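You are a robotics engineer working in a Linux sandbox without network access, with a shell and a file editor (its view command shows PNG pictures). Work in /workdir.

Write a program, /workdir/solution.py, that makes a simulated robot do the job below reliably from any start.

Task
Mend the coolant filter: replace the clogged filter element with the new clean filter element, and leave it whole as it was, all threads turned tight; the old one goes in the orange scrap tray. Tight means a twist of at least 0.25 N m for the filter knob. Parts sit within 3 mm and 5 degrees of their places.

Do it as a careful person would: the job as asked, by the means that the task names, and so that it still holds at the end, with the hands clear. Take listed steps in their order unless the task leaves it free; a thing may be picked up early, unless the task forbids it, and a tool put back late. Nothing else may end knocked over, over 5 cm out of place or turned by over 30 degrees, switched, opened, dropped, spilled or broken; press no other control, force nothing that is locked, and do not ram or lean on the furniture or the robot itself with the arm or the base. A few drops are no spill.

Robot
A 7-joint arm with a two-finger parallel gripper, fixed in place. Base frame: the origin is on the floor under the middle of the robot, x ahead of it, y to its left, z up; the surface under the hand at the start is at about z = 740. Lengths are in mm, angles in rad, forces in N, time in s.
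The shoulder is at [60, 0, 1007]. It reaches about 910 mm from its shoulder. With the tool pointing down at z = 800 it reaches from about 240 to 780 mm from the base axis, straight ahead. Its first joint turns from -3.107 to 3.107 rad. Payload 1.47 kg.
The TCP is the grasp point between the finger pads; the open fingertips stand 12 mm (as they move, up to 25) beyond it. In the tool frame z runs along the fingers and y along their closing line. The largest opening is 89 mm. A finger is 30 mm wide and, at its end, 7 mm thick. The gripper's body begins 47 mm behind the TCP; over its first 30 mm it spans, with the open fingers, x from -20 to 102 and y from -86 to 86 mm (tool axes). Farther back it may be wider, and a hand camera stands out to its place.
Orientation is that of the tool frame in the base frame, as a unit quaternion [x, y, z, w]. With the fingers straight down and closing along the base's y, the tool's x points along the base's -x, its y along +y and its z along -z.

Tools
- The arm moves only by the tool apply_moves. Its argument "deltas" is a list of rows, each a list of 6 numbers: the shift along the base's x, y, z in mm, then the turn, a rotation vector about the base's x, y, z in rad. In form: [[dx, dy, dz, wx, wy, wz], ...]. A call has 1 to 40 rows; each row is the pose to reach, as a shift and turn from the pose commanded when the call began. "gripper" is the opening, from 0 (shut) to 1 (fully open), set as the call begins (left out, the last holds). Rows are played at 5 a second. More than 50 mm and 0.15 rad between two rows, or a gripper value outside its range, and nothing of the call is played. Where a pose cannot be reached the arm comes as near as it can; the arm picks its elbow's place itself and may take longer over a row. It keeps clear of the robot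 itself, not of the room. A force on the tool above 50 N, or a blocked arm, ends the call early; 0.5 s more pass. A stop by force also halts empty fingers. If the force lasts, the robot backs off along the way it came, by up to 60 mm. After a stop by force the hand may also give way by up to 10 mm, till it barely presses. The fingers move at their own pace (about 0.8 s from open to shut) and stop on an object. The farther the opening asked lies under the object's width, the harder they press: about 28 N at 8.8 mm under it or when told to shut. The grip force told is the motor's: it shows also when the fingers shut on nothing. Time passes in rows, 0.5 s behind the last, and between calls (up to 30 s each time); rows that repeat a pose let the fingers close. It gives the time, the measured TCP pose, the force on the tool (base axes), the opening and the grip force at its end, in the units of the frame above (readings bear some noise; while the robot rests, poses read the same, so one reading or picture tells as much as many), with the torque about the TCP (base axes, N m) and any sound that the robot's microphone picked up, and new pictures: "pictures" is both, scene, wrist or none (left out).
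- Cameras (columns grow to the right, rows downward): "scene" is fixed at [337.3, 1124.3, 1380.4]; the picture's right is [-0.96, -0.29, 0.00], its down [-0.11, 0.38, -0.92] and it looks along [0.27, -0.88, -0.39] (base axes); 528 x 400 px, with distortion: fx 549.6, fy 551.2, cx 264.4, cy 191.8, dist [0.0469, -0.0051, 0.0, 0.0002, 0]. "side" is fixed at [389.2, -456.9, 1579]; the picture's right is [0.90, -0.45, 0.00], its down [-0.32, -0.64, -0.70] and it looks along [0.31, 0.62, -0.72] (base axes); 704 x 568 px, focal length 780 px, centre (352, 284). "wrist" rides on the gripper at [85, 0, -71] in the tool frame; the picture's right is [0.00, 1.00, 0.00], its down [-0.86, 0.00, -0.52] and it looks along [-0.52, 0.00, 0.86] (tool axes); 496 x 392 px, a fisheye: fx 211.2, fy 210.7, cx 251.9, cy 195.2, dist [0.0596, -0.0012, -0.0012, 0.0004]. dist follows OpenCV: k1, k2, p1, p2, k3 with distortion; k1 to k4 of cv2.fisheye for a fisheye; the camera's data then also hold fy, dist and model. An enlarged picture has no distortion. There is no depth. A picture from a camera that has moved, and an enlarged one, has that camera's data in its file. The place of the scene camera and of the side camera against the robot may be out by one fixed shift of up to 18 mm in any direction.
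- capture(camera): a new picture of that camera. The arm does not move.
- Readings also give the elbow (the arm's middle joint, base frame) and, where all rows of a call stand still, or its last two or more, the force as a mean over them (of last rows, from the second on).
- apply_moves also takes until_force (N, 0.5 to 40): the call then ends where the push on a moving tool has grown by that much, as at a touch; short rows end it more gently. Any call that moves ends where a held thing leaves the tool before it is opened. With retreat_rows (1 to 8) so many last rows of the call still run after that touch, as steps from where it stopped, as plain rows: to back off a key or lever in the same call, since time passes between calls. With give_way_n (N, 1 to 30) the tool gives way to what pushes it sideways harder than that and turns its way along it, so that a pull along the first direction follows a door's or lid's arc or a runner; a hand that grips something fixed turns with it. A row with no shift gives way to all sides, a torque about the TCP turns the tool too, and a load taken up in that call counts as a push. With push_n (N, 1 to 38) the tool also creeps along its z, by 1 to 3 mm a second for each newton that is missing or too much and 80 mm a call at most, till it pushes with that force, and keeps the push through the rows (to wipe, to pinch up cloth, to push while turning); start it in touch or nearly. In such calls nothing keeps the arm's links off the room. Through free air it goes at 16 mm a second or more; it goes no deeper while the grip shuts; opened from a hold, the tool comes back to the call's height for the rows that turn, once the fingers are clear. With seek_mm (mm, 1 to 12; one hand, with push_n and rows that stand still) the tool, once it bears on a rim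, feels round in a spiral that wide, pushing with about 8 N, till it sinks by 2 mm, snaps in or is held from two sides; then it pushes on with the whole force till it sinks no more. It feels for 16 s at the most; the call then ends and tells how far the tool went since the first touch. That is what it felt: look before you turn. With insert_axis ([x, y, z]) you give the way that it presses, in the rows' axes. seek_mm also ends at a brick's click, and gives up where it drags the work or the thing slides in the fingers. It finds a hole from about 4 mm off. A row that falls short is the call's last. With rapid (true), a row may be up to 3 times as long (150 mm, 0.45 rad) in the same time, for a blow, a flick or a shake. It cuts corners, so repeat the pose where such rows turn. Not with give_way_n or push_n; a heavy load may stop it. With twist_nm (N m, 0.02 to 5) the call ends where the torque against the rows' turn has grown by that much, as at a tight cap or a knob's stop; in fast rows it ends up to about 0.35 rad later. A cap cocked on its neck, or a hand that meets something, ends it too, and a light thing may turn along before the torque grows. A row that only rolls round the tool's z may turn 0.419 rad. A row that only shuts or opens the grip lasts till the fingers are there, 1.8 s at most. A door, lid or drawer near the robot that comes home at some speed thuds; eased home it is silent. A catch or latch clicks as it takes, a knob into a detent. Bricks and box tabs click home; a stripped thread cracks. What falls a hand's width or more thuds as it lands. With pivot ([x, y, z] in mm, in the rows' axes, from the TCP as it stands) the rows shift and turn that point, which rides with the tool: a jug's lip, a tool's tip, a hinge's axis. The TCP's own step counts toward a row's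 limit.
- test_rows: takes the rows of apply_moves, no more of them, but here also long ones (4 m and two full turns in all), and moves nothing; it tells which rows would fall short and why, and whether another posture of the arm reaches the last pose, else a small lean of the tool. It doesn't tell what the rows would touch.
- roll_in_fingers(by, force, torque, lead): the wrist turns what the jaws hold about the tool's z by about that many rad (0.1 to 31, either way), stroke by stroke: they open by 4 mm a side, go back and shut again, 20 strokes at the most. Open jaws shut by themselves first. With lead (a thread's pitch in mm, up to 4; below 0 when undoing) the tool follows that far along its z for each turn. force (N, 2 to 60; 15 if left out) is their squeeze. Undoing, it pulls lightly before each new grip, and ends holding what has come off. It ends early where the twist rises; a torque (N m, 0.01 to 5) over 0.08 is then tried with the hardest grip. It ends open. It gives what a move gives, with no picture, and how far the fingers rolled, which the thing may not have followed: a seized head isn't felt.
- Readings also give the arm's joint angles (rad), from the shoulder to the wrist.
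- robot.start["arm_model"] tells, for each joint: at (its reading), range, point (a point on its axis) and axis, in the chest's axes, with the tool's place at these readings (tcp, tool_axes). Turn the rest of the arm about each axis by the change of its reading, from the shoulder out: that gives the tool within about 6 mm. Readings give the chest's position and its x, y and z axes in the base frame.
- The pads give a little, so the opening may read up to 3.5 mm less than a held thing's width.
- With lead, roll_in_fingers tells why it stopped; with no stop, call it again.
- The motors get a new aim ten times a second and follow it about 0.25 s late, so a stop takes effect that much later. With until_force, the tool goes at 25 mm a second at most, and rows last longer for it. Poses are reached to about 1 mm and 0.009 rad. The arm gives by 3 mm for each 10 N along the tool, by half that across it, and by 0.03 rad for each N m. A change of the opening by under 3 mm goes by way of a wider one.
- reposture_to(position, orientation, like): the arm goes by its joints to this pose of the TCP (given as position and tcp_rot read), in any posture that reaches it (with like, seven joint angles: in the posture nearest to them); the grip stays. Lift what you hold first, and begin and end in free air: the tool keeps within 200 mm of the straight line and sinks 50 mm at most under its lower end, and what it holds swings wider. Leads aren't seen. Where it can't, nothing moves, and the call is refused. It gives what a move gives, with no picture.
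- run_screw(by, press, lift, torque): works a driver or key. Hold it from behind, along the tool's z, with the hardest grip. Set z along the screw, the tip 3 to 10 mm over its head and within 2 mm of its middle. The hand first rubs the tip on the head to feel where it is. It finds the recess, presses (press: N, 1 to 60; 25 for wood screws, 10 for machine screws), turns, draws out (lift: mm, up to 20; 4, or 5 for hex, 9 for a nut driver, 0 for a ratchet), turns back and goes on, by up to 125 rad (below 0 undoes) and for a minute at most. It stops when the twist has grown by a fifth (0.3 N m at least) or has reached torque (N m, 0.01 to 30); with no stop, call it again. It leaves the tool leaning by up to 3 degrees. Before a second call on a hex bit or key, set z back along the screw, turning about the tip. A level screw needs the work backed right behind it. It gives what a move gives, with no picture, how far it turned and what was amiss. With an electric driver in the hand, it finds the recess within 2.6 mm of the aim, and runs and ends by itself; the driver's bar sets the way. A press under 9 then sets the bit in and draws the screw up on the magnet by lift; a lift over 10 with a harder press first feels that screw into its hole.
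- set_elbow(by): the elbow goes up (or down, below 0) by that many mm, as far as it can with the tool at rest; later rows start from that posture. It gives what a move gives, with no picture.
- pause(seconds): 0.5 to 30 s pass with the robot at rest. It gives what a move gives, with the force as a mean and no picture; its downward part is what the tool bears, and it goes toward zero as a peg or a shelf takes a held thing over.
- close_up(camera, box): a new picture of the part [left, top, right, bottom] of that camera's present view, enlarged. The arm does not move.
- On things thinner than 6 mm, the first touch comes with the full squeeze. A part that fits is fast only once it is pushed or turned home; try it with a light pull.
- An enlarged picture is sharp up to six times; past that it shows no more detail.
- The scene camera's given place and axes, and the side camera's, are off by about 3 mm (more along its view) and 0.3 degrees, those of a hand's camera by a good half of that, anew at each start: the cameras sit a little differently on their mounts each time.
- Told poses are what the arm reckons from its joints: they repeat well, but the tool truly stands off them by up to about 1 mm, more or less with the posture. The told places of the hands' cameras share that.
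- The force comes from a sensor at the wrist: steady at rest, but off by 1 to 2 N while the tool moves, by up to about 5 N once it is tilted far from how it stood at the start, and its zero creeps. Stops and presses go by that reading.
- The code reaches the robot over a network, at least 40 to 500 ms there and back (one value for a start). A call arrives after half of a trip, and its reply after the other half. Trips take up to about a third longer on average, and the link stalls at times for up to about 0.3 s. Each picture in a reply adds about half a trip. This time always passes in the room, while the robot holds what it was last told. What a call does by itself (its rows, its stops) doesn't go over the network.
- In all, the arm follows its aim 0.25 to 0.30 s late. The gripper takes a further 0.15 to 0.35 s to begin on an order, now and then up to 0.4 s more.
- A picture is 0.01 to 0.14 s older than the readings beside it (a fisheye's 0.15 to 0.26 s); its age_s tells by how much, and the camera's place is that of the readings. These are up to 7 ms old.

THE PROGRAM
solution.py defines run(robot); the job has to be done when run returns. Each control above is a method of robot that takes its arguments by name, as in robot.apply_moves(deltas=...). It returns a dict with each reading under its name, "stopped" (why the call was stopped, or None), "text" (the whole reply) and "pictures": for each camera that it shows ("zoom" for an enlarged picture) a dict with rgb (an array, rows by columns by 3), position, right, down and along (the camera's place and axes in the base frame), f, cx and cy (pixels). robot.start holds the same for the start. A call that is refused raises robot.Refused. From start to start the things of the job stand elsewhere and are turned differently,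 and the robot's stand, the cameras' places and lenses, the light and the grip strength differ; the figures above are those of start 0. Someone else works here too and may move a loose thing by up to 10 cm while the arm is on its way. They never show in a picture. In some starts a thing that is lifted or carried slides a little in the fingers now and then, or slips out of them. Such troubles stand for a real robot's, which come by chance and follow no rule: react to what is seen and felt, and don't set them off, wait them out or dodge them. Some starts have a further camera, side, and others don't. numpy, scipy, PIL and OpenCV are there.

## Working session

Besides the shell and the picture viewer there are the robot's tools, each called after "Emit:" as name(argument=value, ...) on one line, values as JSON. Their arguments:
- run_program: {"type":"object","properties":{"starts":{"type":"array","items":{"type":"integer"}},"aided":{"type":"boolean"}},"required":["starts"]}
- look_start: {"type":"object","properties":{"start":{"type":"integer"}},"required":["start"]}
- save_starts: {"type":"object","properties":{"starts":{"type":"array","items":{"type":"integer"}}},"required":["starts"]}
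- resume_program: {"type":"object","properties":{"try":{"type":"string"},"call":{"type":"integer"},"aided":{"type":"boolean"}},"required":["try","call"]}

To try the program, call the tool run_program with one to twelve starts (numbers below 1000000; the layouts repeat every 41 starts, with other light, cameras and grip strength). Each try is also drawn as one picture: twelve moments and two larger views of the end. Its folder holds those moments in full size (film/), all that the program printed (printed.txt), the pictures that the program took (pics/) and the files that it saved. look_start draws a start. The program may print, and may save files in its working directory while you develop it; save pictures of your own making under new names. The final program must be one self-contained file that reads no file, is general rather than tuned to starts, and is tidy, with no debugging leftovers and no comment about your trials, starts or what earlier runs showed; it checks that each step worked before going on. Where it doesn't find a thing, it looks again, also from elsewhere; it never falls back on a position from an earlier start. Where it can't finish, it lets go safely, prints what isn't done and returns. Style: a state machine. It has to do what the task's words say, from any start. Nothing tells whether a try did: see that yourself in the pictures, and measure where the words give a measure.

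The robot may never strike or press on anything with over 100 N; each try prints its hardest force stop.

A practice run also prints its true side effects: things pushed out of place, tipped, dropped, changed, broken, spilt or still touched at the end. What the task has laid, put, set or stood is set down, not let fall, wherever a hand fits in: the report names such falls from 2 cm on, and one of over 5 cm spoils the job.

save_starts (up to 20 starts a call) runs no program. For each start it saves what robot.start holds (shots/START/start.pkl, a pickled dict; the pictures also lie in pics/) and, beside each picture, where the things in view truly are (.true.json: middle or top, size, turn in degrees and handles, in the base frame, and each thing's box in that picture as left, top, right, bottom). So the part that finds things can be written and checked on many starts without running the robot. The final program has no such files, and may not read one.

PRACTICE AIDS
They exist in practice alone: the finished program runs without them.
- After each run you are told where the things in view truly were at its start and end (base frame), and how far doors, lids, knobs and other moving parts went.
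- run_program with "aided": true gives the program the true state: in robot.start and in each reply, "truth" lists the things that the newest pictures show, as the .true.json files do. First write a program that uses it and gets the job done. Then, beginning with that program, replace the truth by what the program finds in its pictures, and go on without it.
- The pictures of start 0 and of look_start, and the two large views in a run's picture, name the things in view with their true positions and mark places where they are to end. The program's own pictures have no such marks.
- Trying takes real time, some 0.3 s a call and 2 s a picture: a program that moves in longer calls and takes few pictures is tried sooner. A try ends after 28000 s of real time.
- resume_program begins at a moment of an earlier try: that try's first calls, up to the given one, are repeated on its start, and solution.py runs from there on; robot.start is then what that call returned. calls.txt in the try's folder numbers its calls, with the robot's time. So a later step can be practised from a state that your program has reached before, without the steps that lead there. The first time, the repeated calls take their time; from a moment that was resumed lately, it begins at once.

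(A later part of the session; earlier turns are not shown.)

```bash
            except Impossible as trouble:
                print(f"Cannot {state.value}: {trouble}")
                state = State.GIVE_UP

    # ---- taking the filter apart

    def survey(self):
        for eye in LOOKOUTS:
            view = self.hand.look_out(eye)
            if self.bench.margin is None:
                self.bench.outline(view)
            if self.bowl.pose is None and self.hand.spot(self.bowl, view):
                stud = at_height(self.bowl.pose.p, BENCH_Z)
                self.bench.head = Pose(stud, turn(port_heading(view, stud) * Z))
            if self.clean.pose is None:
                self.hand.spot(self.clean, view)
            if self.bowl.pose and self.clean.pose and self.bench.tray:
                return State.MEASURE
        raise Impossible("one of them is nowhere to be seen")

    def measure(self):
        """Look at the bowl from all round: that tells both its axis and how the camera sits on the hand."""
        top = self.knob.seat
        equations, sightings = [], []
        for roll in (2.4, 0.8, -0.8, -2.4, USUAL_ROLL):
            self.hand.travel(self.hand.over_stud(top + 70, roll), FULL_OPENING)
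            if not self.hand.look_at(self.bowl):
                self.step = State.SURVEY
                raise Setback("the bowl is not where it seemed to be")
            equations.append(np.c_[X, Y, -self.arm.pose.R])
            sightings.append(self.bowl.pose.apply(Z * BOWL.height / 2) - top * Z)
        solution = np.linalg.lstsq(np.vstack(equations), np.concatenate(sightings), rcond=None)[0]
        self.bench.head = Pose(at_height(solution, BENCH_Z), self.bench.head.R)
        self.camera.mount_error += solution[2:]
        for part in (self.knob, self.bowl, self.clogged):
            part.pose = part.resting(self.bench.head.p, part.seat)
        return State.UNSCREW_KNOB

    def unscrew_knob(self):
        hand, knob = self.hand, self.knob
        for _ in range(8):
            if hand.held is not None:
                hand.lift()
                hand.set_aside(self.bench.head.p)
            if knob.pose is None or self.bench.on_stud(knob):
                hand.locate(knob)
            if not self.bench.on_stud(knob):
                self.clear_away(knob)
                return State.REMOVE_BOWL
            self.straddle_knob()
            grip = self.arm.pose.inverse() @ knob.pose
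            if "come off" in self.arm.roll(-31, 1.0):
                hand.held, hand.grip, knob.pose = knob, grip, None
            else:
                knob.pose = self.arm.pose @ grip
        raise Setback("the knob does not come off")

    def remove_bowl(self):
        self.clear_away(self.bowl)
        return State.SCRAP_ELEMENT

    def scrap_element(self):
        hand, part = self.hand, self.clogged
        if hand.held is None:
            hand.take(part, hand.locate(part, any_way_up=True))
        hand.set_in_tray()
        if part.pose is None or not self.bench.in_tray(part):
            raise Setback("the clogged element is not in the tray")
        return State.FIT_ELEMENT if not self.bench.on_stud(self.knob) else State.INSPECT

    # ---- putting it together

    def fit_element(self):
        self.fit(self.clean, [STUD_TIP_Z, STUD_TIP_Z - 30, SEAT_Z])
        return State.FIT_BOWL

    def fit_bowl(self):
        self.fit(self.bowl, [SEAT_Z + ELEMENT.height, SEAT_Z + 13, SEAT_Z + 6, SEAT_Z])
        return State.START_KNOB

    def start_knob(self):
        """Set the knob on the stud, give it most of a turn under a light push, and try it with a pull."""
        hand, arm = self.hand, self.arm
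        self.hold_squarely(self.knob)
        hand.thread_on([STUD_TIP_Z - 2], roll=-2.5)
        stud = Pose(self.bench.head.p)
        start = stud.inverse() @ arm.pose
        arm.play([arm.pose] * 3, push_n=5)
        for _ in range(2):
            start = stud.inverse() @ arm.pose
            turning = [Pose(stud.p, turn(-angle * Z)) @ start for angle in np.linspace(0, 2.5, 20)[1:]]
            if not arm.play(turning, push_n=5, twist_nm=0.2):
                raise Setback("the knob binds on the stud")
        hand.check_load()
        if not arm.feel(arm.pose.shifted(7 * Z), 5, 11):
            raise Setback("the knob's thread has not caught")
        hand.release()
        return State.TIGHTEN_KNOB

    def tighten_knob(self):
        hand, knob = self.hand, self.knob
        tight = False
        for _ in range(8):
            hand.locate(knob)
            if not self.bench.on_stud(knob):
                self.step = State.START_KNOB
                raise Setback("the knob has left the stud")
            if tight and self.bench.seated(knob):
                return State.INSPECT
            self.straddle_knob()
            grip = self.arm.pose.inverse() @ knob.pose
            tight = "torque asked" in self.arm.roll(31, TIGHTENING_TORQUE)
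            knob.pose = self.arm.pose @ grip
        raise Setback("the knob does not turn tight on the bowl")

    def inspect(self):
        self.hand.find(self.clogged)
        if not self.bench.in_tray(self.clogged):
            self.step = State.SCRAP_ELEMENT
            raise Setback("the clogged element is no longer in the tray")
        print("Done: the clean element is in, the knob is tight, the clogged element is in the tray.")
        return State.DONE

    # ---- when a step fails

    def recover(self):
        hand, arm = self.hand, self.arm
        arm.play([arm.pose] * 3)
        try:
            hand.check_load()
        except Setback as loss:
            print(f"Noticed that {loss}")
        if hand.held is None:
            if arm.width < 60:
                arm.grip(arm.width + 30)
            hand.feel(hand.overhead(arm.pose), 25, 15)
        else:
            hand.lift()
        return self.step

    def give_up(self):
        print("Not done: " + "; ".join(step.value for step in STEPS[STEPS.index(self.step):]))
        return State.DONE

    # ---- shared by several states

    def straddle_knob(self):
        """Bring the open fingers round the knob, with the tool on the stud's axis."""
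        z = self.knob.pose.p[2] + KNOB.height / 2 - self.knob.grip_depth
        self.hand.move(self.hand.over_stud(z + 30))
        if self.hand.feel(self.hand.over_stud(z), 25, 6):
            raise Setback("the fingers do not get round the knob")

    def clear_away(self, part):
        """See to it that a part is on the bench, well away from the filter."""
        hand = self.hand
        for _ in range(3):
            if hand.held is None:
                if part.pose is None:
                    hand.find(part)
                if level_distance(part.pose.p, self.bench.head.p) > 75:
                    return
                hand.take(part, hand.locate(part))
            hand.set_aside(self.bench.head.p)
        raise Setback(f"the {part.name} is still at the filter")

    def hold_squarely(self, part):
        """Take a part, and set it down for a new grip until it hangs straight in the fingers."""
        hand = self.hand
        for _ in range(6):
            if hand.held is None:
                hand.take(part, hand.locate(part))
            if hand.holds_squarely():
                return
            hand.set_aside(540 * unit(at_height(self.arm.pose.p, 0)))
        raise Setback(f"cannot get a straight grip on the {part.name}")

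    def fit(self, part, narrows):
        hand = self.hand
        if hand.held is None and (part.pose is None or self.bench.on_stud(part)):
            hand.locate(part)
            if self.bench.seated(part):
                return
        self.hold_squarely(part)
        hand.thread_on(narrows)
        hand.release()
        if part.pose is None or not self.bench.seated(part):
            raise Setback(f"the {part.name} is not on its seat")


def run(robot):
    Job(robot).run()
E
sed -i 's/^from functools import cached_property/from enum import Enum\nfrom functools import cached_property/; /least_squares/d' src/a_head.py
cat > dev.py <<'E'


# ===== development log (not part of the final program)
import pickle as _pk, time as _tm, traceback as _tb
np.set_printoptions(precision=2, suppress=True, linewidth=220)
_NAMES={'knob':'filter knob','bowl':'filter bowl','clogged element':'clogged filter element','clean element':'clean filter element'}
class _Spy:
    def __init__(s,r): s.r=r; s.start=r.start; s.Refused=r.Refused; s.n=0; s.truth={}; s.t=0
    def __getattr__(s,name):
        def f(**k):
            r=getattr(s.r,name)(**k); s.n+=1
            for t in r.get('truth',[]): s.truth[t['name']]=t
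            if 'position' in r:
                s.t=r['time']
                o={a:(round(b,2) if isinstance(b,float) else b) for a,b in k.items() if a!='deltas'}
                known=('time','position','tcp_rot','force','mean force','moment','width','grasp_force','joint angles','elbow','joints allow','chest')
                extra=[l for l in r['text'].split('\n') if not l.startswith(known)]
                extra=[e.replace("the force on the tool changed by as much as was asked; the commanded pose now lies on the row's line, as far along as the tool got",'TOUCH') for e in extra]
                print(f"   [{s.n}] t={r['time']} {name if name!='apply_moves' else len(k['deltas'])} {o or ''} p={r['position']} F={r['force']} M={r['moment']} w={r['width']} g={r['grasp_force']} q7={r['joint angles'][6]}",*extra)
            return r
        return f
_LOG=[]
def _install(spy):
    g=globals(); s0=search; t0=fit_tray
    def s1(view,part,guesses,offsets,*a,**k):
        c=_tm.process_time(); fit=s0(view,part,guesses,offsets,*a,**k); t=spy.truth.get(_NAMES[part.name])
        gp=view.tool.inverse()@fit.pose
        print(f"  FIT [{spy.n}] {part.name} n={len(guesses)} p={fit.pose.p} ax={fit.pose.axis} tilt={np.degrees(angle_between(fit.pose.axis,Z)):.1f} sup={fit.support:.2f} col={fit.colour:.2f} intool={gp.p} lean={np.degrees(lean_of(gp)):.1f}",
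              f"err={fit.pose.p-t['centre']} ttilt={t['tilt']}" if t else '', f"{_tm.process_time()-c:.1f}s")
        _LOG.append(dict(call=spy.n,part=part.name,p=fit.pose.p,R=fit.pose.R,sup=fit.support,col=fit.colour,truth=t,view=view._id,guess=(guesses[0].p,guesses[0].R)))
        return fit
    def t1(view,load=None):
        p=t0(view,load); t=spy.truth.get('orange scrap tray')
        print('  TRAY',p and (p.p,round(np.degrees(heading_of(p.R[:,0])))),t and (t['top'],t['yaw'])); return p
    g['search']=s1; g['fit_tray']=t1
    v0=HandCamera.view
    def v1(self,picture,tool=None):
        v=v0(self,picture,tool)
        if tool is None:
            v._id=len(_VIEWS); P=lambda x:(x.p,x.R)
            _VIEWS.append(dict(call=spy.n,pic={k:b for k,b in picture.items() if k!='rgb'},camera=P(v.camera),tool=P(v.tool),aim=P(self.arm.pose),measured=P(self.arm.measured),mount=P(self.mount),merr=self.mount_error.copy(),width=v.width,bench=self.bench_colour,truth=dict(spy.truth),sum=int(np.asarray(picture['rgb']).sum())))
        return v
    HandCamera.view=v1
    for st in State:
        if st is State.DONE: continue
        def mk(f,st):
            def w(self):
                print(f'== {st.name} t={spy.t} call={spy.n}'); r=f(self)
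                if st is State.MEASURE: print('  HEAD',self.bench.head.p,np.degrees(heading_of(self.bench.head.R[:,0])),'mount',self.camera.mount_error)
                return r
            return w
        setattr(Job,st.name.lower(),mk(getattr(Job,st.name.lower()),st))
_VIEWS=[]
def _hook(job,spy): pass
def run(robot):
    spy=_Spy(robot); _install(spy)
    try:
        job=Job(spy); _hook(job,spy); job.run()
    except Exception: print(_tb.format_exc())
    finally: _pk.dump((_VIEWS,_LOG),open('log.pkl','wb'))
    print('\n'*3+' '*2600+'\nEND',job.step.name,{k.name:v for k,v in job.setbacks.items()})
E
cat > build.sh <<'E'
#!/bin/bash
# build.sh [extra files...]: no args = final program
cd /workdir; cat src/*.py "$@" > solution.py; python3 -c "import solution" && wc -l solution.py
E
chmod +x build.sh; ./build.sh dev.py; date
```

```text
1409 solution.py
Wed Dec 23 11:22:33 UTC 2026
```

Emit:
run_program(starts=[1], aided=true)

```text
start 1: the program ran to its end; ended at 531 s after 177 calls; force stops 0; side effects: cf knob is still touched; picture: runs/008_start1/film.png
truly, at the start (base frame, mm): clean filter element middle [591.0, 26.0, 775.0], turned 129.0 degrees; filter bowl middle [730.0, 130.0, 817.0], turned -90.0 degrees; filter knob middle [729.0, 130.0, 873.0], turned -90.0 degrees; orange scrap tray top [629.0, 367.0, 744.0], turned -58.0 degrees
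truly, at the end (base frame, mm): clean filter element middle [730.0, 131.0, 811.0], turned 140.0 degrees; filter bowl middle [730.0, 131.0, 817.0], turned -96.0 degrees; filter knob middle [729.0, 131.0, 879.0], turned -153.0 degrees; clogged filter element middle [624.0, 362.0, 779.0], turned -71.0 degrees; orange scrap tray top [629.0, 367.0, 744.0], turned -58.0 degrees; filter leaflet middle [1002.0, 24.0, 873.0], turned -87.0 degrees; scrap tray middle [629.0, 367.0, 757.0], turned -58.0 degrees
                                                                                                                                                                                                                                                                                                                                                                                                                                                                                                                                                                                                                                                                                                                                                                                                                                                                                                                                                                                                                                                                                                                                                                                                                                                                                                                                                                                                                                                                                                                                                                                                                                                                                                                                                                                                                                                                                                                                                                   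                                                                                                                                                                                                                                                                                                                                                                                                                                                                                                                                                                                               
END START_KNOB {'START_KNOB': 7}
```

```bash
cd /workdir; d=$(ls -d runs/* | tail -1); ls $d; grep -vE '^   \[|^ *$' $d/printed.txt | cut -c1-230
```

```text
calls.txt
film
film.png
log.pkl
pics
printed.txt
solution.py
== SURVEY t=0 call=0
  TRAY (array([624., 360., 744.]), 120) ([629.0, 367.0, 744.0], -58.0)
  FIT [4] bowl n=39 p=[730.3  130.35 816.44] ax=[0.03 0.01 1.  ] tilt=1.8 sup=0.57 col=0.68 intool=[ 72.82 -69.55 429.18] lean=32.8 err=[ 0.3   0.35 -0.56] ttilt=0 1.0s
  FIT [4] bowl n=364 p=[725.06 125.29 778.38] ax=[-0.28 -0.01  0.96] tilt=16.1 sup=0.37 col=0.89 intool=[ 48.32 -65.03 458.86] lean=15.0 err=[ -4.94  -4.71 -38.62] ttilt=0 2.4s
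  FIT [5] bowl n=39 p=[997.9   -1.76 767.26] ax=[-0.05  1.   -0.04] tilt=92.2 sup=0.46 col=0.40 intool=[265.46  85.99 602.91] lean=163.5 err=[ 267.9  -131.76  -49.74] ttilt=0 0.9s
  FIT [5] bowl n=364 p=[966.71  16.61 779.24] ax=[-0.69  0.12  0.71] tilt=44.5 sup=0.31 col=0.87 intool=[246.46  64.91 577.45] lean=-12.4 err=[ 236.71 -113.39  -37.76] ttilt=0 2.2s
  FIT [6] clean element n=39 p=[590.35  26.4  774.67] ax=[-0.  0.  1.] tilt=0.1 sup=0.87 col=0.99 intool=[-76.19  21.35 388.34] lean=31.0 err=[-0.65  0.4  -0.33] ttilt=0 0.9s
== MEASURE t=7.7 call=6
  FIT [8] bowl n=1 p=[730.21 128.4  814.72] ax=[0.01 0.01 1.  ] tilt=0.5 sup=0.69 col=0.34 intool=[  1.32  -0.61 113.55] lean=-0.5 err=[ 0.21 -1.6  -2.28] ttilt=0 0.3s
  FIT [10] bowl n=1 p=[730.3  129.81 816.8 ] ax=[0. 0. 1.] tilt=0.3 sup=0.65 col=0.28 intool=[ -0.25  -0.07 111.42] lean=-0.2 err=[ 0.3  -0.19 -0.2 ] ttilt=0 0.3s
  FIT [12] bowl n=1 p=[729.32 130.28 815.42] ax=[-0. -0.  1.] tilt=0.2 sup=0.68 col=0.37 intool=[ -0.21  -1.49 112.83] lean=-0.3 err=[-0.68  0.28 -1.58] ttilt=0 0.3s
  FIT [14] bowl n=1 p=[728.72 129.01 815.25] ax=[ 0.01 -0.    1.  ] tilt=0.3 sup=0.66 col=0.36 intool=[  1.03  -2.18 113.02] lean=-0.3 err=[-1.28 -0.99 -1.75] ttilt=0 0.3s
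  FIT [16] bowl n=1 p=[728.78 129.74 815.22] ax=[ 0. -0.  1.] tilt=0.2 sup=0.68 col=0.39 intool=[  0.1   -2.03 113.2 ] lean=-0.3 err=[-1.22 -0.26 -1.78] ttilt=0 0.2s
  HEAD [729.75 129.47 740.  ] 89.76368952938718 mount [-0.3   0.87 -1.52]
== UNSCREW_KNOB t=43.6 call=16
  FIT [18] knob n=8 p=[729.81 129.53 873.3 ] ax=[ 0. -0.  1.] tilt=0.3 sup=0.73 col=0.91 intool=[ 0.25 -0.31 77.71] lean=-0.3 err=[ 0.81 -0.47  0.3 ] ttilt=0 0.4s
  FIT [24] knob n=8 p=[729.96 128.85 875.98] ax=[-0.  0.  1.] tilt=0.2 sup=0.74 col=0.95 intool=[-0.53 -0.5  79.25] lean=0.1 err=[-0.04 -0.15 -0.02] ttilt=0 0.4s
  FIT [30] knob n=8 p=[730.17 128.98 878.82] ax=[ 0. -0.  1.] tilt=0.3 sup=0.71 col=0.93 intool=[ 0.69  0.67 79.43] lean=-0.3 err=[-0.83 -1.02 -0.18] ttilt=0 0.4s
  FIT [35] knob n=3 p=[730.43 128.69 901.95] ax=[ 0.   -0.01  1.  ] tilt=0.4 sup=0.80 col=0.71 intool=[-1.39  0.64 18.56] lean=0.0 err=[-0.57 -1.31 -0.05] ttilt=0 0.2s
  FIT [39] knob n=3 p=[580.77 139.77 794.94] ax=[0.   0.01 1.  ] tilt=0.4 sup=0.77 col=0.73 intool=[-1.41  0.64 18.55] lean=0.3 err=[-1.23 -1.23 -0.06] ttilt=0 0.3s
  FIT [45] knob n=8 p=[581.05 140.09 754.79] ax=[ 0. -0.  1.] tilt=0.0 sup=0.82 col=0.86 intool=[-1.79  1.43 78.9 ] lean=0.3 err=[-0.95 -1.91 -0.21] ttilt=0 0.4s
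== REMOVE_BOWL t=257.6 call=45
  FIT [49] bowl n=1 p=[729.84 129.22 817.1 ] ax=[ 0. -0.  1.] tilt=0.2 sup=0.82 col=0.82 intool=[ 0.16 -0.34 91.25] lean=-0.3 err=[-0.16 -0.78  0.1 ] ttilt=0 0.2s
  FIT [52] bowl n=1 p=[729.88 129.23 817.25] ax=[0. 0. 1.] tilt=0.1 sup=0.74 col=0.82 intool=[ 0.38 -0.27 31.11] lean=-0.1 err=[-0.12 -0.77  0.25] ttilt=0 0.3s
  FIT [55] bowl n=3 p=[729.97 129.17 920.61] ax=[ 0. -0.  1.] tilt=0.3 sup=0.92 col=0.88 intool=[-0.03 -0.21 31.38] lean=-0.4 err=[-0.03 -1.83  0.61] ttilt=0 0.2s
  FIT [59] bowl n=3 p=[700.35 -39.74 821.09] ax=[-0. -0.  1.] tilt=0.0 sup=0.91 col=0.81 intool=[-0.06 -0.14 31.39] lean=-0.4 err=[-0.65 -1.74  0.09] ttilt=0 0.2s
  FIT [65] bowl n=1 p=[700.82 -40.26 781.24] ax=[-0.  0.  1.] tilt=0.2 sup=0.96 col=0.87 intool=[-0.28  0.34 91.45] lean=-0.4 err=[-0.18 -1.26  0.24] ttilt=0 0.3s
== SCRAP_ELEMENT t=299.2 call=65
  FIT [69] clogged element n=1 p=[729.76 128.76 811.17] ax=[-0. -0.  1.] tilt=0.1 sup=0.81 col=0.69 intool=[-0.4  -0.31 85.06] lean=-0.1 err=[-0.24 -1.24  0.17] ttilt=0 0.3s
  FIT [72] clogged element n=1 p=[730.11 128.7  811.  ] ax=[ 0. -0.  1.] tilt=0.2 sup=0.83 col=0.88 intool=[ 0.   -0.01 25.73] lean=-0.3 err=[ 0.11 -1.3   0.  ] ttilt=0 0.3s
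  FIT [75] clogged element n=3 p=[729.95 128.96 915.74] ax=[ 0. -0.  1.] tilt=0.3 sup=0.81 col=0.88 intool=[ 0.   -0.18 24.86] lean=-0.4 err=[-0.05 -1.04 -0.26] ttilt=0 0.2s
  TRAY (array([632., 364., 744.]), 120) ([629.0, 367.0, 744.0], -58.0)
  TRAY (array([628., 368., 744.]), 120) ([629.0, 367.0, 744.0], -58.0)
  FIT [81] clogged element n=3 p=[624.28 360.02 819.13] ax=[0. 0. 1.] tilt=0.2 sup=0.84 col=0.85 intool=[-0.11 -0.24 24.87] lean=-0.3 err=[ 0.28 -0.98  0.13] ttilt=0 0.3s
  FIT [87] clogged element n=1 p=[624.25 361.38 779.16] ax=[ 0. -0.  1.] tilt=0.2 sup=0.85 col=0.71 intool=[ 0.71  0.41 84.61] lean=-0.5 err=[ 0.25 -0.62  0.16] ttilt=0 0.3s
== FIT_ELEMENT t=343.8 call=87
  FIT [91] clean element n=1 p=[590.62  24.98 775.71] ax=[0.   0.01 1.  ] tilt=0.4 sup=0.85 col=0.98 intool=[-1.5  -0.31 84.42] lean=0.2 err=[-0.38 -1.02  0.71] ttilt=0 0.3s
  FIT [94] clean element n=1 p=[590.81  24.62 775.25] ax=[ 0. -0.  1.] tilt=0.3 sup=0.86 col=0.92 intool=[-0.58 -0.15 25.68] lean=-0.3 err=[-0.19 -1.38  0.25] ttilt=0 0.3s
  FIT [98] clean element n=3 p=[590.66  23.19 913.98] ax=[0.   0.01 1.  ] tilt=0.8 sup=0.83 col=0.96 intool=[-2.31 -0.15 26.71] lean=0.7 err=[-0.34 -3.81 -1.02] ttilt=0 0.3s
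  FIT [100] clean element n=3 p=[730.15 129.93 915.36] ax=[0.   0.01 1.  ] tilt=0.4 sup=0.78 col=0.82 intool=[-2.1  -0.16 26.53] lean=1.0 err=[ 0.15 -3.07 -0.64] ttilt=1 0.3s
  FIT [109] clean element n=3 p=[729.84 129.82 810.93] ax=[-0. -0.  1.] tilt=0.1 sup=0.77 col=0.55 intool=[-1.  -0.2 26.1] lean=0.8 err=[-0.16 -1.18 -0.07] ttilt=0 0.3s
  FIT [112] clean element n=1 p=[729.9  129.74 811.64] ax=[-0.  0.  1.] tilt=0.3 sup=0.81 col=0.73 intool=[-1.83 -0.08 85.38] lean=1.2 err=[-0.1  -1.26  0.64] ttilt=0 0.4s
== FIT_BOWL t=395.9 call=112
  FIT [116] bowl n=1 p=[701.16 -40.16 781.11] ax=[-0.  0.  1.] tilt=0.2 sup=0.96 col=0.89 intool=[ 0.25  0.21 91.1 ] lean=0.3 err=[ 0.16 -1.16  0.11] ttilt=0 0.3s
  FIT [119] bowl n=1 p=[701.11 -40.34 781.44] ax=[-0. -0.  1.] tilt=0.2 sup=0.91 col=0.77 intool=[-0.37 -0.32 30.73] lean=-0.0 err=[ 0.11 -1.34  0.44] ttilt=0 0.3s
  FIT [123] bowl n=3 p=[701.54 -40.01 920.92] ax=[ 0. -0.  1.] tilt=0.2 sup=0.92 col=0.84 intool=[ 0.   -0.2  30.95] lean=-0.3 err=[-0.46 -2.01 -0.08] ttilt=0 0.3s
  FIT [125] bowl n=3 p=[729.84 129.81 921.15] ax=[0. 0. 1.] tilt=0.1 sup=0.92 col=0.87 intool=[ 0.04 -0.21 30.94] lean=-0.3 err=[-0.16 -1.19  0.15] ttilt=0 0.3s
  FIT [134] bowl n=3 p=[730.01 129.48 817.09] ax=[ 0. -0.  1.] tilt=0.2 sup=0.76 col=0.80 intool=[ 0.15 -0.31 30.94] lean=-0.5 err=[ 0.01 -1.52  0.09] ttilt=0 0.3s
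  FIT [137] bowl n=1 p=[730.44 129.45 817.26] ax=[0. 0. 1.] tilt=0.1 sup=0.80 col=0.83 intool=[-0.16  0.52 90.62] lean=-0.2 err=[ 0.44 -1.55  0.26] ttilt=0 0.3s
== START_KNOB t=447.1 call=137
  FIT [141] knob n=8 p=[580.56 140.5  755.03] ax=[ 0. -0.  1.] tilt=0.3 sup=0.80 col=0.90 intool=[ 0.52 -0.92 78.14] lean=-0.3 err=[-1.44 -1.5   0.03] ttilt=0 0.4s
  FIT [144] knob n=8 p=[580.72 140.49 755.54] ax=[-0.  0.  1.] tilt=0.1 sup=0.83 col=0.82 intool=[ 0.03 -0.24 17.61] lean=-0.1 err=[-1.28 -1.51  0.54] ttilt=0 0.4s
  FIT [148] knob n=3 p=[580.78 140.44 902.86] ax=[-0.  0.  1.] tilt=0.2 sup=0.77 col=0.80 intool=[-0.05 -0.21 17.76] lean=-0.0 err=[-1.22 -1.56 -0.14] ttilt=0 0.3s
  FIT [150] knob n=3 p=[729.69 129.52 903.23] ax=[-0. -0.  1.] tilt=0.0 sup=0.79 col=0.57 intool=[ 0.11 -0.23 17.57] lean=-0.0 err=[-0.31 -1.48  0.23] ttilt=0 0.3s
  FIT [155] knob n=3 p=[730.25 129.2  879.82] ax=[-0.  0.  1.] tilt=0.1 sup=0.76 col=0.68 intool=[-0.2  -0.2  17.95] lean=0.0 err=[-0.75 -1.8  -0.18] ttilt=0 0.3s
Setback while trying to start the knob on its thread: the knob's thread has not caught
== RECOVER t=496.9 call=159
Setback while trying to get clear after a setback: the knob is caught
== RECOVER t=502.6 call=162
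Setback while trying to get clear after a setback: the knob is caught
== RECOVER t=508.4 call=165
Setback while trying to get clear after a setback: the knob is caught
== RECOVER t=514.0 call=168
Setback while trying to get clear after a setback: the knob is caught
== RECOVER t=520.0 call=171
Setback while trying to get clear after a setback: the knob is caught
== RECOVER t=525.6 call=174
Setback while trying to get clear after a setback: the knob is caught
== GIVE_UP t=531.2 call=177
Not done: start the knob on its thread; turn the knob tight; look the work over
END START_KNOB {'START_KNOB': 7}
```

```bash
cd /workdir; wc -l src/*; d=$(ls -d runs/* | tail -1); grep -E '^   \[(19|2[0-9]|3[0-4]|4[0-4]|9[2-9]|10[0-9]|12[6-9]|13[0-5]|15[0-9]|16[0-2])\]' $d/printed.txt | cut -c1-260
```

```text
  124 src/a_head.py
  128 src/b_shape.py
  356 src/c_vision.py
  166 src/d_arm.py
  333 src/e_hand.py
  241 src/f_job.py
 1348 total
   [19] t=48.8 2  p=[729.9, 129.6, 921.0] F=[-0.3, 0.5, 0.0] M=[-0.07, -0.05, -0.01] w=60.9 g=0.1 q7=-1.342
   [20] t=51.5 9 {'until_force': 6} p=[730.4, 129.6, 891.3] F=[-0.1, 0.1, -0.2] M=[-0.02, -0.02, -0.01] w=60.9 g=0.1 q7=-1.326
   [21] t=116.6 roll_in_fingers {'by': -31, 'force': 20, 'torque': 1.0, 'lead': -1.25} p=[730.0, 129.2, 895.3] F=[-0.1, 0.5, 0.0] M=[-0.07, -0.02, -0.01] w=54.5 g=0.0 q7=-2.777 fingers rolled: -13.963 strokes: 5
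   [22] t=118.0 2  p=[729.5, 128.9, 920.5] F=[0.0, 0.0, -0.1] M=[-0.01, 0.0, -0.01] w=54.5 g=0.1 q7=-2.791
   [23] t=121.9 15 {'gripper': np.float64(0.68)} p=[730.0, 129.7, 954.9] F=[-0.1, 0.6, 0.0] M=[-0.1, -0.02, 0.0] w=60.3 g=0.2 q7=-1.47
   [25] t=124.4 2  p=[729.2, 129.3, 924.1] F=[0.0, 0.0, 0.0] M=[0.0, -0.01, 0.0] w=60.3 g=0.2 q7=-1.459
   [26] t=127.4 10 {'until_force': 6} p=[730.1, 129.2, 894.8] F=[0.1, 0.9, 0.0] M=[-0.13, 0.0, 0.0] w=60.3 g=0.0 q7=-1.45
   [27] t=191.1 roll_in_fingers {'by': -31, 'force': 20, 'torque': 1.0, 'lead': -1.25} p=[729.3, 128.4, 898.0] F=[0.1, 0.5, 0.1] M=[-0.08, 0.0, 0.01] w=51.9 g=0.1 q7=-2.798 fingers rolled: -13.963 strokes: 5
   [28] t=192.6 2  p=[730.0, 128.5, 920.8] F=[-0.2, 0.3, -0.5] M=[-0.04, -0.04, 0.0] w=51.9 g=0.1 q7=-2.808
   [29] t=196.5 15 {'gripper': np.float64(0.68)} p=[729.0, 128.0, 957.9] F=[-0.3, 0.5, 0.0] M=[-0.08, -0.07, 0.01] w=61.2 g=0.1 q7=-1.491
   [31] t=199.1 2  p=[729.6, 129.1, 926.7] F=[-0.2, 0.4, -0.2] M=[-0.06, -0.04, 0.0] w=61.2 g=0.1 q7=-1.482
   [32] t=201.8 9 {'until_force': 6} p=[729.6, 130.0, 896.0] F=[0.3, 0.4, 0.0] M=[-0.07, 0.02, 0.0] w=61.2 g=0.0 q7=-1.473
   [33] t=235.2 roll_in_fingers {'by': -31, 'force': 20, 'torque': 1.0, 'lead': -1.25} p=[729.0, 128.4, 903.3] F=[0.1, 0.4, -0.7] M=[-0.07, 0.01, 0.0] w=36.5 g=28.0 q7=-2.808 fingers rolled: -7.679 strokes: 3 stopped: it has come off its thread and is still he
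   [34] t=237.5 7 {'until_force': 18} p=[729.2, 127.7, 920.1] F=[0.0, 0.3, -0.5] M=[-0.05, -0.01, 0.0] w=36.5 g=28.1 q7=-2.817
   [40] t=249.6 10 {'until_force': 5} p=[579.2, 141.5, 778.4] F=[-0.2, 0.5, -0.2] M=[-0.08, -0.04, 0.0] w=36.5 g=28.0 q7=-1.332
   [41] t=251.8 14 {'until_force': 3} p=[579.4, 141.7, 773.5] F=[-0.1, 0.7, 0.2] M=[-0.09, -0.05, 0.0] w=36.5 g=28.0 q7=-1.328 stopped in row 6: TOUCH
   [42] t=253.5 11 {'until_force': 3} p=[579.9, 141.0, 773.5] F=[-0.9, 0.6, 0.1] M=[-0.11, -0.11, 0.0] w=36.5 g=27.8 q7=-1.33 stopped in row 4: TOUCH
   [43] t=255.2 2 {'gripper': 0.68} p=[580.0, 141.1, 773.5] F=[-0.3, 0.6, -0.4] M=[-0.09, -0.05, 0.0] w=60.9 g=0.0 q7=-1.328
   [44] t=257.6 7  p=[580.2, 141.3, 833.6] F=[0.1, 0.5, -0.4] M=[-0.07, 0.0, 0.0] w=60.9 g=0.0 q7=-1.363
   [92] t=354.7 2  p=[590.5, 25.0, 845.5] F=[0.0, 0.4, -0.1] M=[-0.07, -0.02, 0.0] w=66.4 g=0.0 q7=-1.452
   [93] t=358.0 12 {'until_force': 6} p=[590.5, 25.3, 800.6] F=[-0.2, 0.6, 0.5] M=[-0.09, -0.04, 0.0] w=66.4 g=0.0 q7=-1.431
   [95] t=361.1 2 {'gripper': 0.34} p=[590.5, 25.2, 800.9] F=[-0.7, 0.8, 0.5] M=[-0.13, -0.08, 0.0] w=43.5 g=27.6 q7=-1.431
   [96] t=363.2 6 {'until_force': 18} p=[590.4, 25.1, 810.7] F=[0.0, 0.7, -1.1] M=[-0.11, 0.0, 0.0] w=43.5 g=27.9 q7=-1.436
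   [97] t=365.9 8  p=[590.5, 25.7, 940.9] F=[-0.2, 0.6, -0.8] M=[-0.1, -0.04, 0.0] w=43.5 g=28.1 q7=-1.477
   [99] t=369.9 10  p=[729.9, 131.7, 941.5] F=[0.2, 0.2, -0.6] M=[-0.04, 0.02, 0.0] w=43.5 g=28.2 q7=-1.494
   [101] t=372.3 2  p=[728.6, 131.2, 935.1] F=[-0.4, 0.8, -0.6] M=[-0.13, -0.07, 0.0] w=43.5 g=27.4 q7=-1.492
   [102] t=373.7 2 {'until_force': 5} p=[729.2, 131.4, 932.6] F=[-0.2, 0.6, -0.8] M=[-0.08, -0.03, 0.0] w=43.5 g=28.4 q7=-1.492
   [103] t=376.5 9 {'until_force': 5} p=[729.7, 131.4, 925.1] F=[0.1, 0.2, -0.3] M=[-0.04, 0.01, 0.0] w=43.5 g=28.0 q7=-1.491
   [104] t=379.0 8 {'until_force': 5} p=[729.7, 131.1, 902.6] F=[0.0, 0.4, -1.0] M=[-0.05, -0.02, 0.0] w=43.2 g=27.8 q7=-1.487
   [105] t=381.8 9 {'until_force': 5} p=[729.7, 129.7, 895.3] F=[0.4, -1.8, 0.1] M=[-0.26, -0.02, 0.01] w=43.2 g=28.1 q7=-1.489
   [106] t=385.6 14 {'until_force': 5} p=[729.9, 129.6, 842.1] F=[-0.7, -2.6, 0.1] M=[-0.24, 0.04, 0.0] w=43.2 g=27.7 q7=-1.48
   [107] t=388.6 14 {'until_force': 5} p=[729.7, 129.5, 836.9] F=[-0.1, -2.0, 0.3] M=[-0.21, -0.04, 0.0] w=43.2 g=28.0 q7=-1.48 stopped in row 10: TOUCH
   [108] t=390.7 10 {'until_force': 5} p=[729.9, 129.5, 836.9] F=[0.5, -1.7, 0.1] M=[-0.14, -0.07, -0.01] w=43.2 g=27.4 q7=-1.478 stopped in row 6: TOUCH
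   [126] t=423.0 2  p=[729.8, 130.1, 946.1] F=[0.1, 0.9, -1.8] M=[-0.14, -0.01, 0.0] w=54.5 g=28.0 q7=-1.491
   [127] t=425.7 8 {'until_force': 5} p=[729.8, 129.4, 921.7] F=[-0.3, 0.8, -1.4] M=[-0.13, -0.06, 0.0] w=54.5 g=27.7 q7=-1.485
   [128] t=428.5 9 {'until_force': 5} p=[729.7, 129.4, 913.8] F=[-0.5, 0.4, -1.5] M=[-0.07, -0.08, -0.01] w=54.5 g=28.1 q7=-1.484
   [129] t=432.2 13 {'until_force': 5} p=[730.0, 129.3, 864.6] F=[-0.2, 0.0, -1.7] M=[-0.01, -0.04, -0.01] w=54.5 g=27.5 q7=-1.473
   [130] t=434.9 9 {'until_force': 5} p=[730.6, 129.0, 857.0] F=[-0.5, 0.5, -1.1] M=[-0.13, -0.07, 0.0] w=54.5 g=27.8 q7=-1.471
   [131] t=437.5 8 {'until_force': 5} p=[730.4, 129.4, 850.1] F=[-0.1, 0.2, -2.1] M=[-0.06, -0.02, 0.0] w=54.5 g=28.2 q7=-1.47
   [132] t=439.9 12 {'until_force': 5} p=[730.3, 128.8, 847.8] F=[-0.6, 0.8, 0.0] M=[-0.12, -0.06, -0.02] w=54.5 g=28.4 q7=-1.47 stopped in row 7: TOUCH
   [133] t=442.0 10 {'until_force': 5} p=[730.1, 128.9, 847.8] F=[-0.8, 0.2, 0.3] M=[-0.06, -0.05, 0.0] w=54.5 g=27.9 q7=-1.471 stopped in row 6: TOUCH
   [135] t=444.8 2 {'gripper': 0.88} p=[730.2, 128.9, 847.8] F=[-0.1, 0.8, 0.0] M=[-0.12, -0.03, 0.0] w=78.0 g=0.0 q7=-1.471
   [151] t=474.7 2  p=[729.9, 129.7, 906.9] F=[-0.2, 0.7, -0.1] M=[-0.09, -0.03, 0.0] w=36.8 g=27.7 q7=-2.37
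   [152] t=476.6 5 {'until_force': 5} p=[730.4, 130.1, 901.1] F=[0.3, 0.4, -0.4] M=[-0.06, 0.04, 0.01] w=36.8 g=27.6 q7=-2.368
   [153] t=479.5 14 {'until_force': 5} p=[730.1, 129.1, 897.6] F=[0.5, 0.3, 0.6] M=[-0.12, -0.04, -0.02] w=36.8 g=27.5 q7=-2.367 stopped in row 10: TOUCH
   [154] t=481.7 10 {'until_force': 5} p=[730.1, 129.1, 897.6] F=[0.7, 0.7, 0.4] M=[-0.16, 0.0, 0.0] w=36.8 g=28.4 q7=-2.367 stopped in row 6: TOUCH
   [156] t=484.2 3 {'push_n': 5} p=[730.1, 129.1, 897.6] F=[-1.4, 0.3, 5.2] M=[-0.21, 0.09, 0.02] w=36.8 g=27.7 q7=-2.368
   [157] t=488.9 19 {'push_n': 5, 'twist_nm': 0.2} p=[729.3, 128.8, 897.0] F=[-3.1, -1.7, 5.7] M=[-0.09, 0.09, 0.03] w=36.8 g=27.6 q7=-0.005
   [158] t=493.7 19 {'push_n': 5, 'twist_nm': 0.2} p=[730.2, 129.2, 896.7] F=[-1.3, -2.3, 4.0] M=[-0.04, 0.05, 0.04] w=36.8 g=27.9 q7=2.367
   [159] t=496.9 11 {'until_force': 11} p=[730.2, 129.2, 896.7] F=[3.0, -1.8, -4.7] M=[-0.01, -0.11, 0.02] w=36.8 g=27.9 q7=2.367
   [160] t=498.4 3  p=[730.2, 129.2, 896.7] F=[4.8, -2.2, -5.1] M=[0.15, 0.07, 0.04] w=36.8 g=27.8 q7=2.367
   [161] t=500.5 7 {'until_force': 18} p=[730.2, 129.2, 896.8] F=[3.7, -0.8, -1.5] M=[-0.06, 0.09, 0.01] w=36.5 g=28.0 q7=2.368 stopped in row 6: TOUCH
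   [162] t=502.6 8 {'until_force': 18} p=[730.2, 129.1, 896.9] F=[5.0, -0.6, -2.7] M=[0.01, 0.12, 0.03] w=36.5 g=27.7 q7=2.368 stopped in row 6: TOUCH
```

```bash
cd /workdir && ls && cat build.sh && cat src/a_head.py src/b_shape.py
```

```text
build.sh
dev.py
dv.py
lib0.py
mont.py
pics
runs
shots
solution.py
src
start0
summ.py
t1.py
v
#!/bin/bash
# build.sh [extra files...]: no args = final program
cd /workdir; cat src/*.py "$@" > solution.py; python3 -c "import solution" && wc -l solution.py
"""Replace the clogged element of the coolant filter.

A state machine (class Job) unscrews the knob, lifts off the bowl, sets the old
element down in the scrap tray, and puts the clean element, the bowl and the
knob back on the stud.  Every part is found in the hand camera's pictures by
fitting its outline, on the bench as well as in the fingers.
Lengths are in mm, angles in rad, forces in N, torques in N m.
"""
from collections import Counter, namedtuple
from enum import Enum
from functools import cached_property
from itertools import product

import cv2
import numpy as np
from scipy import ndimage
from scipy.spatial.transform import Rotation

X, Y, Z = np.eye(3)

BENCH_Z = 740.0
SEAT_Z = BENCH_Z + 36.0         # where the element and the bowl stand on the filter's head
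STUD_TIP_Z = SEAT_Z + 91.0
TRAY_FLOOR_Z = BENCH_Z + 4.0
TRAY_RIM_Z = BENCH_Z + 35.0
TRAY_SIZE = np.array([150.0, 130.0])
THREAD_PITCH = 1.25
TIGHT = 0.25
TIGHTENING_TORQUE = 0.42


class Setback(Exception):
    """A step did not work; the job has to take stock before it goes on."""


class Impossible(Exception):
    """The job cannot be finished."""


# ------------------------------------------------------------------ geometry

def unit(v):
    return v / np.maximum(np.linalg.norm(v, axis=-1, keepdims=True), 1e-9)


def turn(vector):
    """The rotation matrix of a rotation vector."""
    return Rotation.from_rotvec(vector).as_matrix()


def turn_vector(matrix):
    return Rotation.from_matrix(matrix).as_rotvec()


def angle_between(a, b):
    return np.arctan2(np.linalg.norm(np.cross(a, b)), a @ b)


def swing(a, b):
    """The shortest rotation vector that takes direction a to direction b."""
    return unit(np.cross(a, b)) * angle_between(a, b)


def wrap(angle, period=2 * np.pi):
    return (angle + period / 2) % period - period / 2


def heading_of(v):
    return np.arctan2(v[1], v[0])


def at_height(point, z):
    return np.array([point[0], point[1], z], float)


def level_distance(a, b):
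    return np.hypot(a[..., 0] - b[..., 0], a[..., 1] - b[..., 1])


def pointing_down(yaw):
    """Tool axes with the fingers straight down and the camera toward yaw."""
    return turn(yaw * Z) @ np.diag([1.0, -1.0, -1.0])


def grid(half_sizes, step):
    """Offsets that fill a box."""
    ticks = [step * np.arange(-int(h / step), int(h / step) + 1) for h in half_sizes]
    return np.stack(np.meshgrid(*ticks, indexing="ij"), -1).reshape(-1, len(ticks))


def ramp(value, zero, one):
    return np.clip((value - zero) / (one - zero), 0.0, 1.0)


class Pose:
    """A place p and axes R (as columns)."""

    def __init__(self, p, R=np.eye(3)):
        self.p = np.array(p, float)
        self.R = np.array(R, float)

    def __matmul__(self, other):
        return Pose(self.apply(other.p), self.R @ other.R)

    @property
    def axis(self):
        return self.R[:, 2]

    def apply(self, points):
        return points @ self.R.T + self.p

    def local(self, points):
        return (points - self.p) @ self.R

    def inverse(self):
        return Pose(-self.p @ self.R, self.R.T)

    def shifted(self, shift):
        return Pose(self.p + shift, self.R)

    def at_height(self, z):
        return Pose(at_height(self.p, z), self.R)


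# -------------------------------------------------------------------- shapes

class Shape:
    """A round or five-lobed solid about its z axis, with the origin at half height.

    Each row of the profile, from the foot up, gives: height, radius, depth of
    the lobes, and whether a line shows there.
    """
    SIDES = 60
    LOBES = 5

    def __init__(self, profile):
        self.profile = np.array(profile, float)
        self.height = self.profile[-1, 0]
        self.profile[:, 0] -= self.height / 2
        self.radius = (self.profile[:, 1] + self.profile[:, 2]).max()
        self.lobed = bool(self.profile[:, 2].any())
        rings = [self.profile[0]]
        for low, high in zip(self.profile, self.profile[1:]):
            pieces = int((high[0] - low[0]) / 2.5) + 1
            rings += [(low + (high - low) * k / pieces) * [1, 1, 1, 0] for k in range(1, pieces)]
            rings.append(high)
        self._build_mesh(np.array(rings))

    def _build_mesh(self, rings):
        angles = np.arange(self.SIDES) * 2 * np.pi / self.SIDES
        r = rings[:, 1:2] + rings[:, 2:3] * np.cos(self.LOBES * angles)
        here = np.stack([r * np.cos(angles), r * np.sin(angles), rings[:, :1] + 0 * r], -1)
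        beside = np.roll(here, -1, 1)
        normals = unit(np.cross(beside[1:] - here[:-1], here[1:] - beside[:-1]))

        def joined(around, upward):
            return np.concatenate([around.reshape(-1, 3), upward.reshape(-1, 3)])

        self.vertices = here.reshape(-1, 3)
        self.faces = ((here[:-1] + beside[1:]) / 2).reshape(-1, 3)
        self.normals = normals.reshape(-1, 3)
        self.edge_points = joined((here + beside)[1:-1] / 2, (here[1:] + here[:-1]) / 2)
        self.edge_tangents = unit(joined((beside - here)[1:-1], here[1:] - here[:-1]))
        self.edge_sides = joined(normals[:-1], normals), joined(normals[1:], np.roll(normals, 1, 1))
        self.edge_drawn = np.zeros(len(self.edge_points), bool)
        drawn = np.repeat(rings[1:-1, 3] > 0, self.SIDES)
        self.edge_drawn[:len(drawn)] = drawn

    def contains(self, points, skin=0.15):
        z = points[..., 2]
        radius, lobe = (np.interp(z, self.profile[:, 0], self.profile[:, k]) for k in (1, 2))
        radius = radius + lobe * np.cos(self.LOBES * np.arctan2(points[..., 1], points[..., 0]))
        return (np.abs(z) < self.height / 2 - skin) & (level_distance(points, 0 * Z) < radius - skin)

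    def lines(self, eye):
        """Points and tangents of the outline and of the creases that show from eye."""
        to_eye = eye - self.edge_points
        left, right = (np.einsum("ij,ij->i", side, to_eye) > 0 for side in self.edge_sides)
        shown = np.flatnonzero((left != right) | (left & self.edge_drawn))
        steps = np.arange(1.0, 30.0, 1.5)[:, None, None]
        shown = shown[~self.contains(self.edge_points[shown] + steps * unit(to_eye[shown])).any(0)]
        return self.edge_points[shown], self.edge_tangents[shown]

    def surface(self, eye, count=60):
        """Some points of the side that faces eye."""
        facing = np.maximum(np.einsum("ij,ij->i", self.normals, unit(eye - self.faces)) - 0.25, 0)
        share = np.cumsum(facing)
        return self.faces[np.searchsorted(share, (np.arange(count) + 0.5) / count * share[-1])]

    def depth(self, R):
        """How far the solid reaches below its middle when it is turned by R."""
        return -(self.vertices @ R[2]).min()

    def spins(self, count=8):
        """The turns about its own axis that look different."""
        count = count if self.lobed else 1
        return [turn(Z * 2 * np.pi / self.LOBES * k / count) for k in range(count)]


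BOWL = Shape([(0, 24.9, 0, 0), (0, 25, 0, 1), (0, 28, 0, 1), (76, 28, 0, 1), (82, 28, 0, 1),
              (82, 4.7, 0, 1), (82, 4.6, 0, 0)])
ELEMENT = Shape([(0, 7.7, 0, 0), (0, 7.8, 0, 1), (0, 21.8, 0, 1), (4, 22, 0, 1), (4.1, 21.3, 0, 0),
                 (63.9, 21.3, 0, 0), (64, 22, 0, 1), (70, 21.8, 0, 1), (70, 7.8, 0, 1), (70, 7.7, 0, 0)])
KNOB = Shape([(0, 4, 0, 0), (0, 10.5, 0, 1), (2, 10.5, 0, 0), (2.6, 10, 0, 1), (16, 10, 0, 0),
              (16, 15.2, 1.9, 0), (19, 17.3, 2.15, 0), (27, 17.3, 2.15, 0), (30, 15.2, 1.9, 1),
              (30, 1, 0, 0)])


def looks_blue(warmth, lightness):
    return ramp(warmth, -0.7, -1.0)


def looks_black(warmth, lightness):
    glaring = ramp(warmth, -0.25, -0.4) * ramp(lightness, 0.0, -0.3)
    return np.maximum(ramp(lightness, -0.7, -1.1), glaring) * ramp(warmth, -0.85, -0.65)


def looks_white(warmth, lightness):
    return ramp(warmth, -0.08, -0.22) * ramp(warmth, -0.75, -0.6) * ramp(lightness, -1.3, -0.9)


def looks_brown(warmth, lightness):
    return ramp(lightness, -0.1, -1.0) * ramp(warmth, -0.45, -0.3) * ramp(warmth, 0.9, 0.6)


def looks_orange(warmth, lightness):
    return ramp(warmth, 0.4, 0.7) * ramp(lightness, -1.9, -1.6)


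def looks_like_bench(warmth, lightness):
    return (np.abs(warmth) < 0.25) & (lightness > -0.8)


class Part:
    """A loose part, and where it was last seen (None while that isn't known)."""

    def __init__(self, name, shape, looks, seat, grip_depth):
        self.name, self.shape, self.looks = name, shape, looks
        self.seat = seat                # height of its foot in the whole filter
        self.grip_depth = grip_depth    # how far under its top the TCP goes
        self.pose = None

    def foot(self, pose):
        return pose.p - pose.axis * self.shape.height / 2

    def lowest(self, pose):
        return pose.p[2] - self.shape.depth(pose.R)

    def resting(self, place, floor, R=np.eye(3)):
        return Pose(at_height(place, floor + self.shape.depth(R)), R)
```

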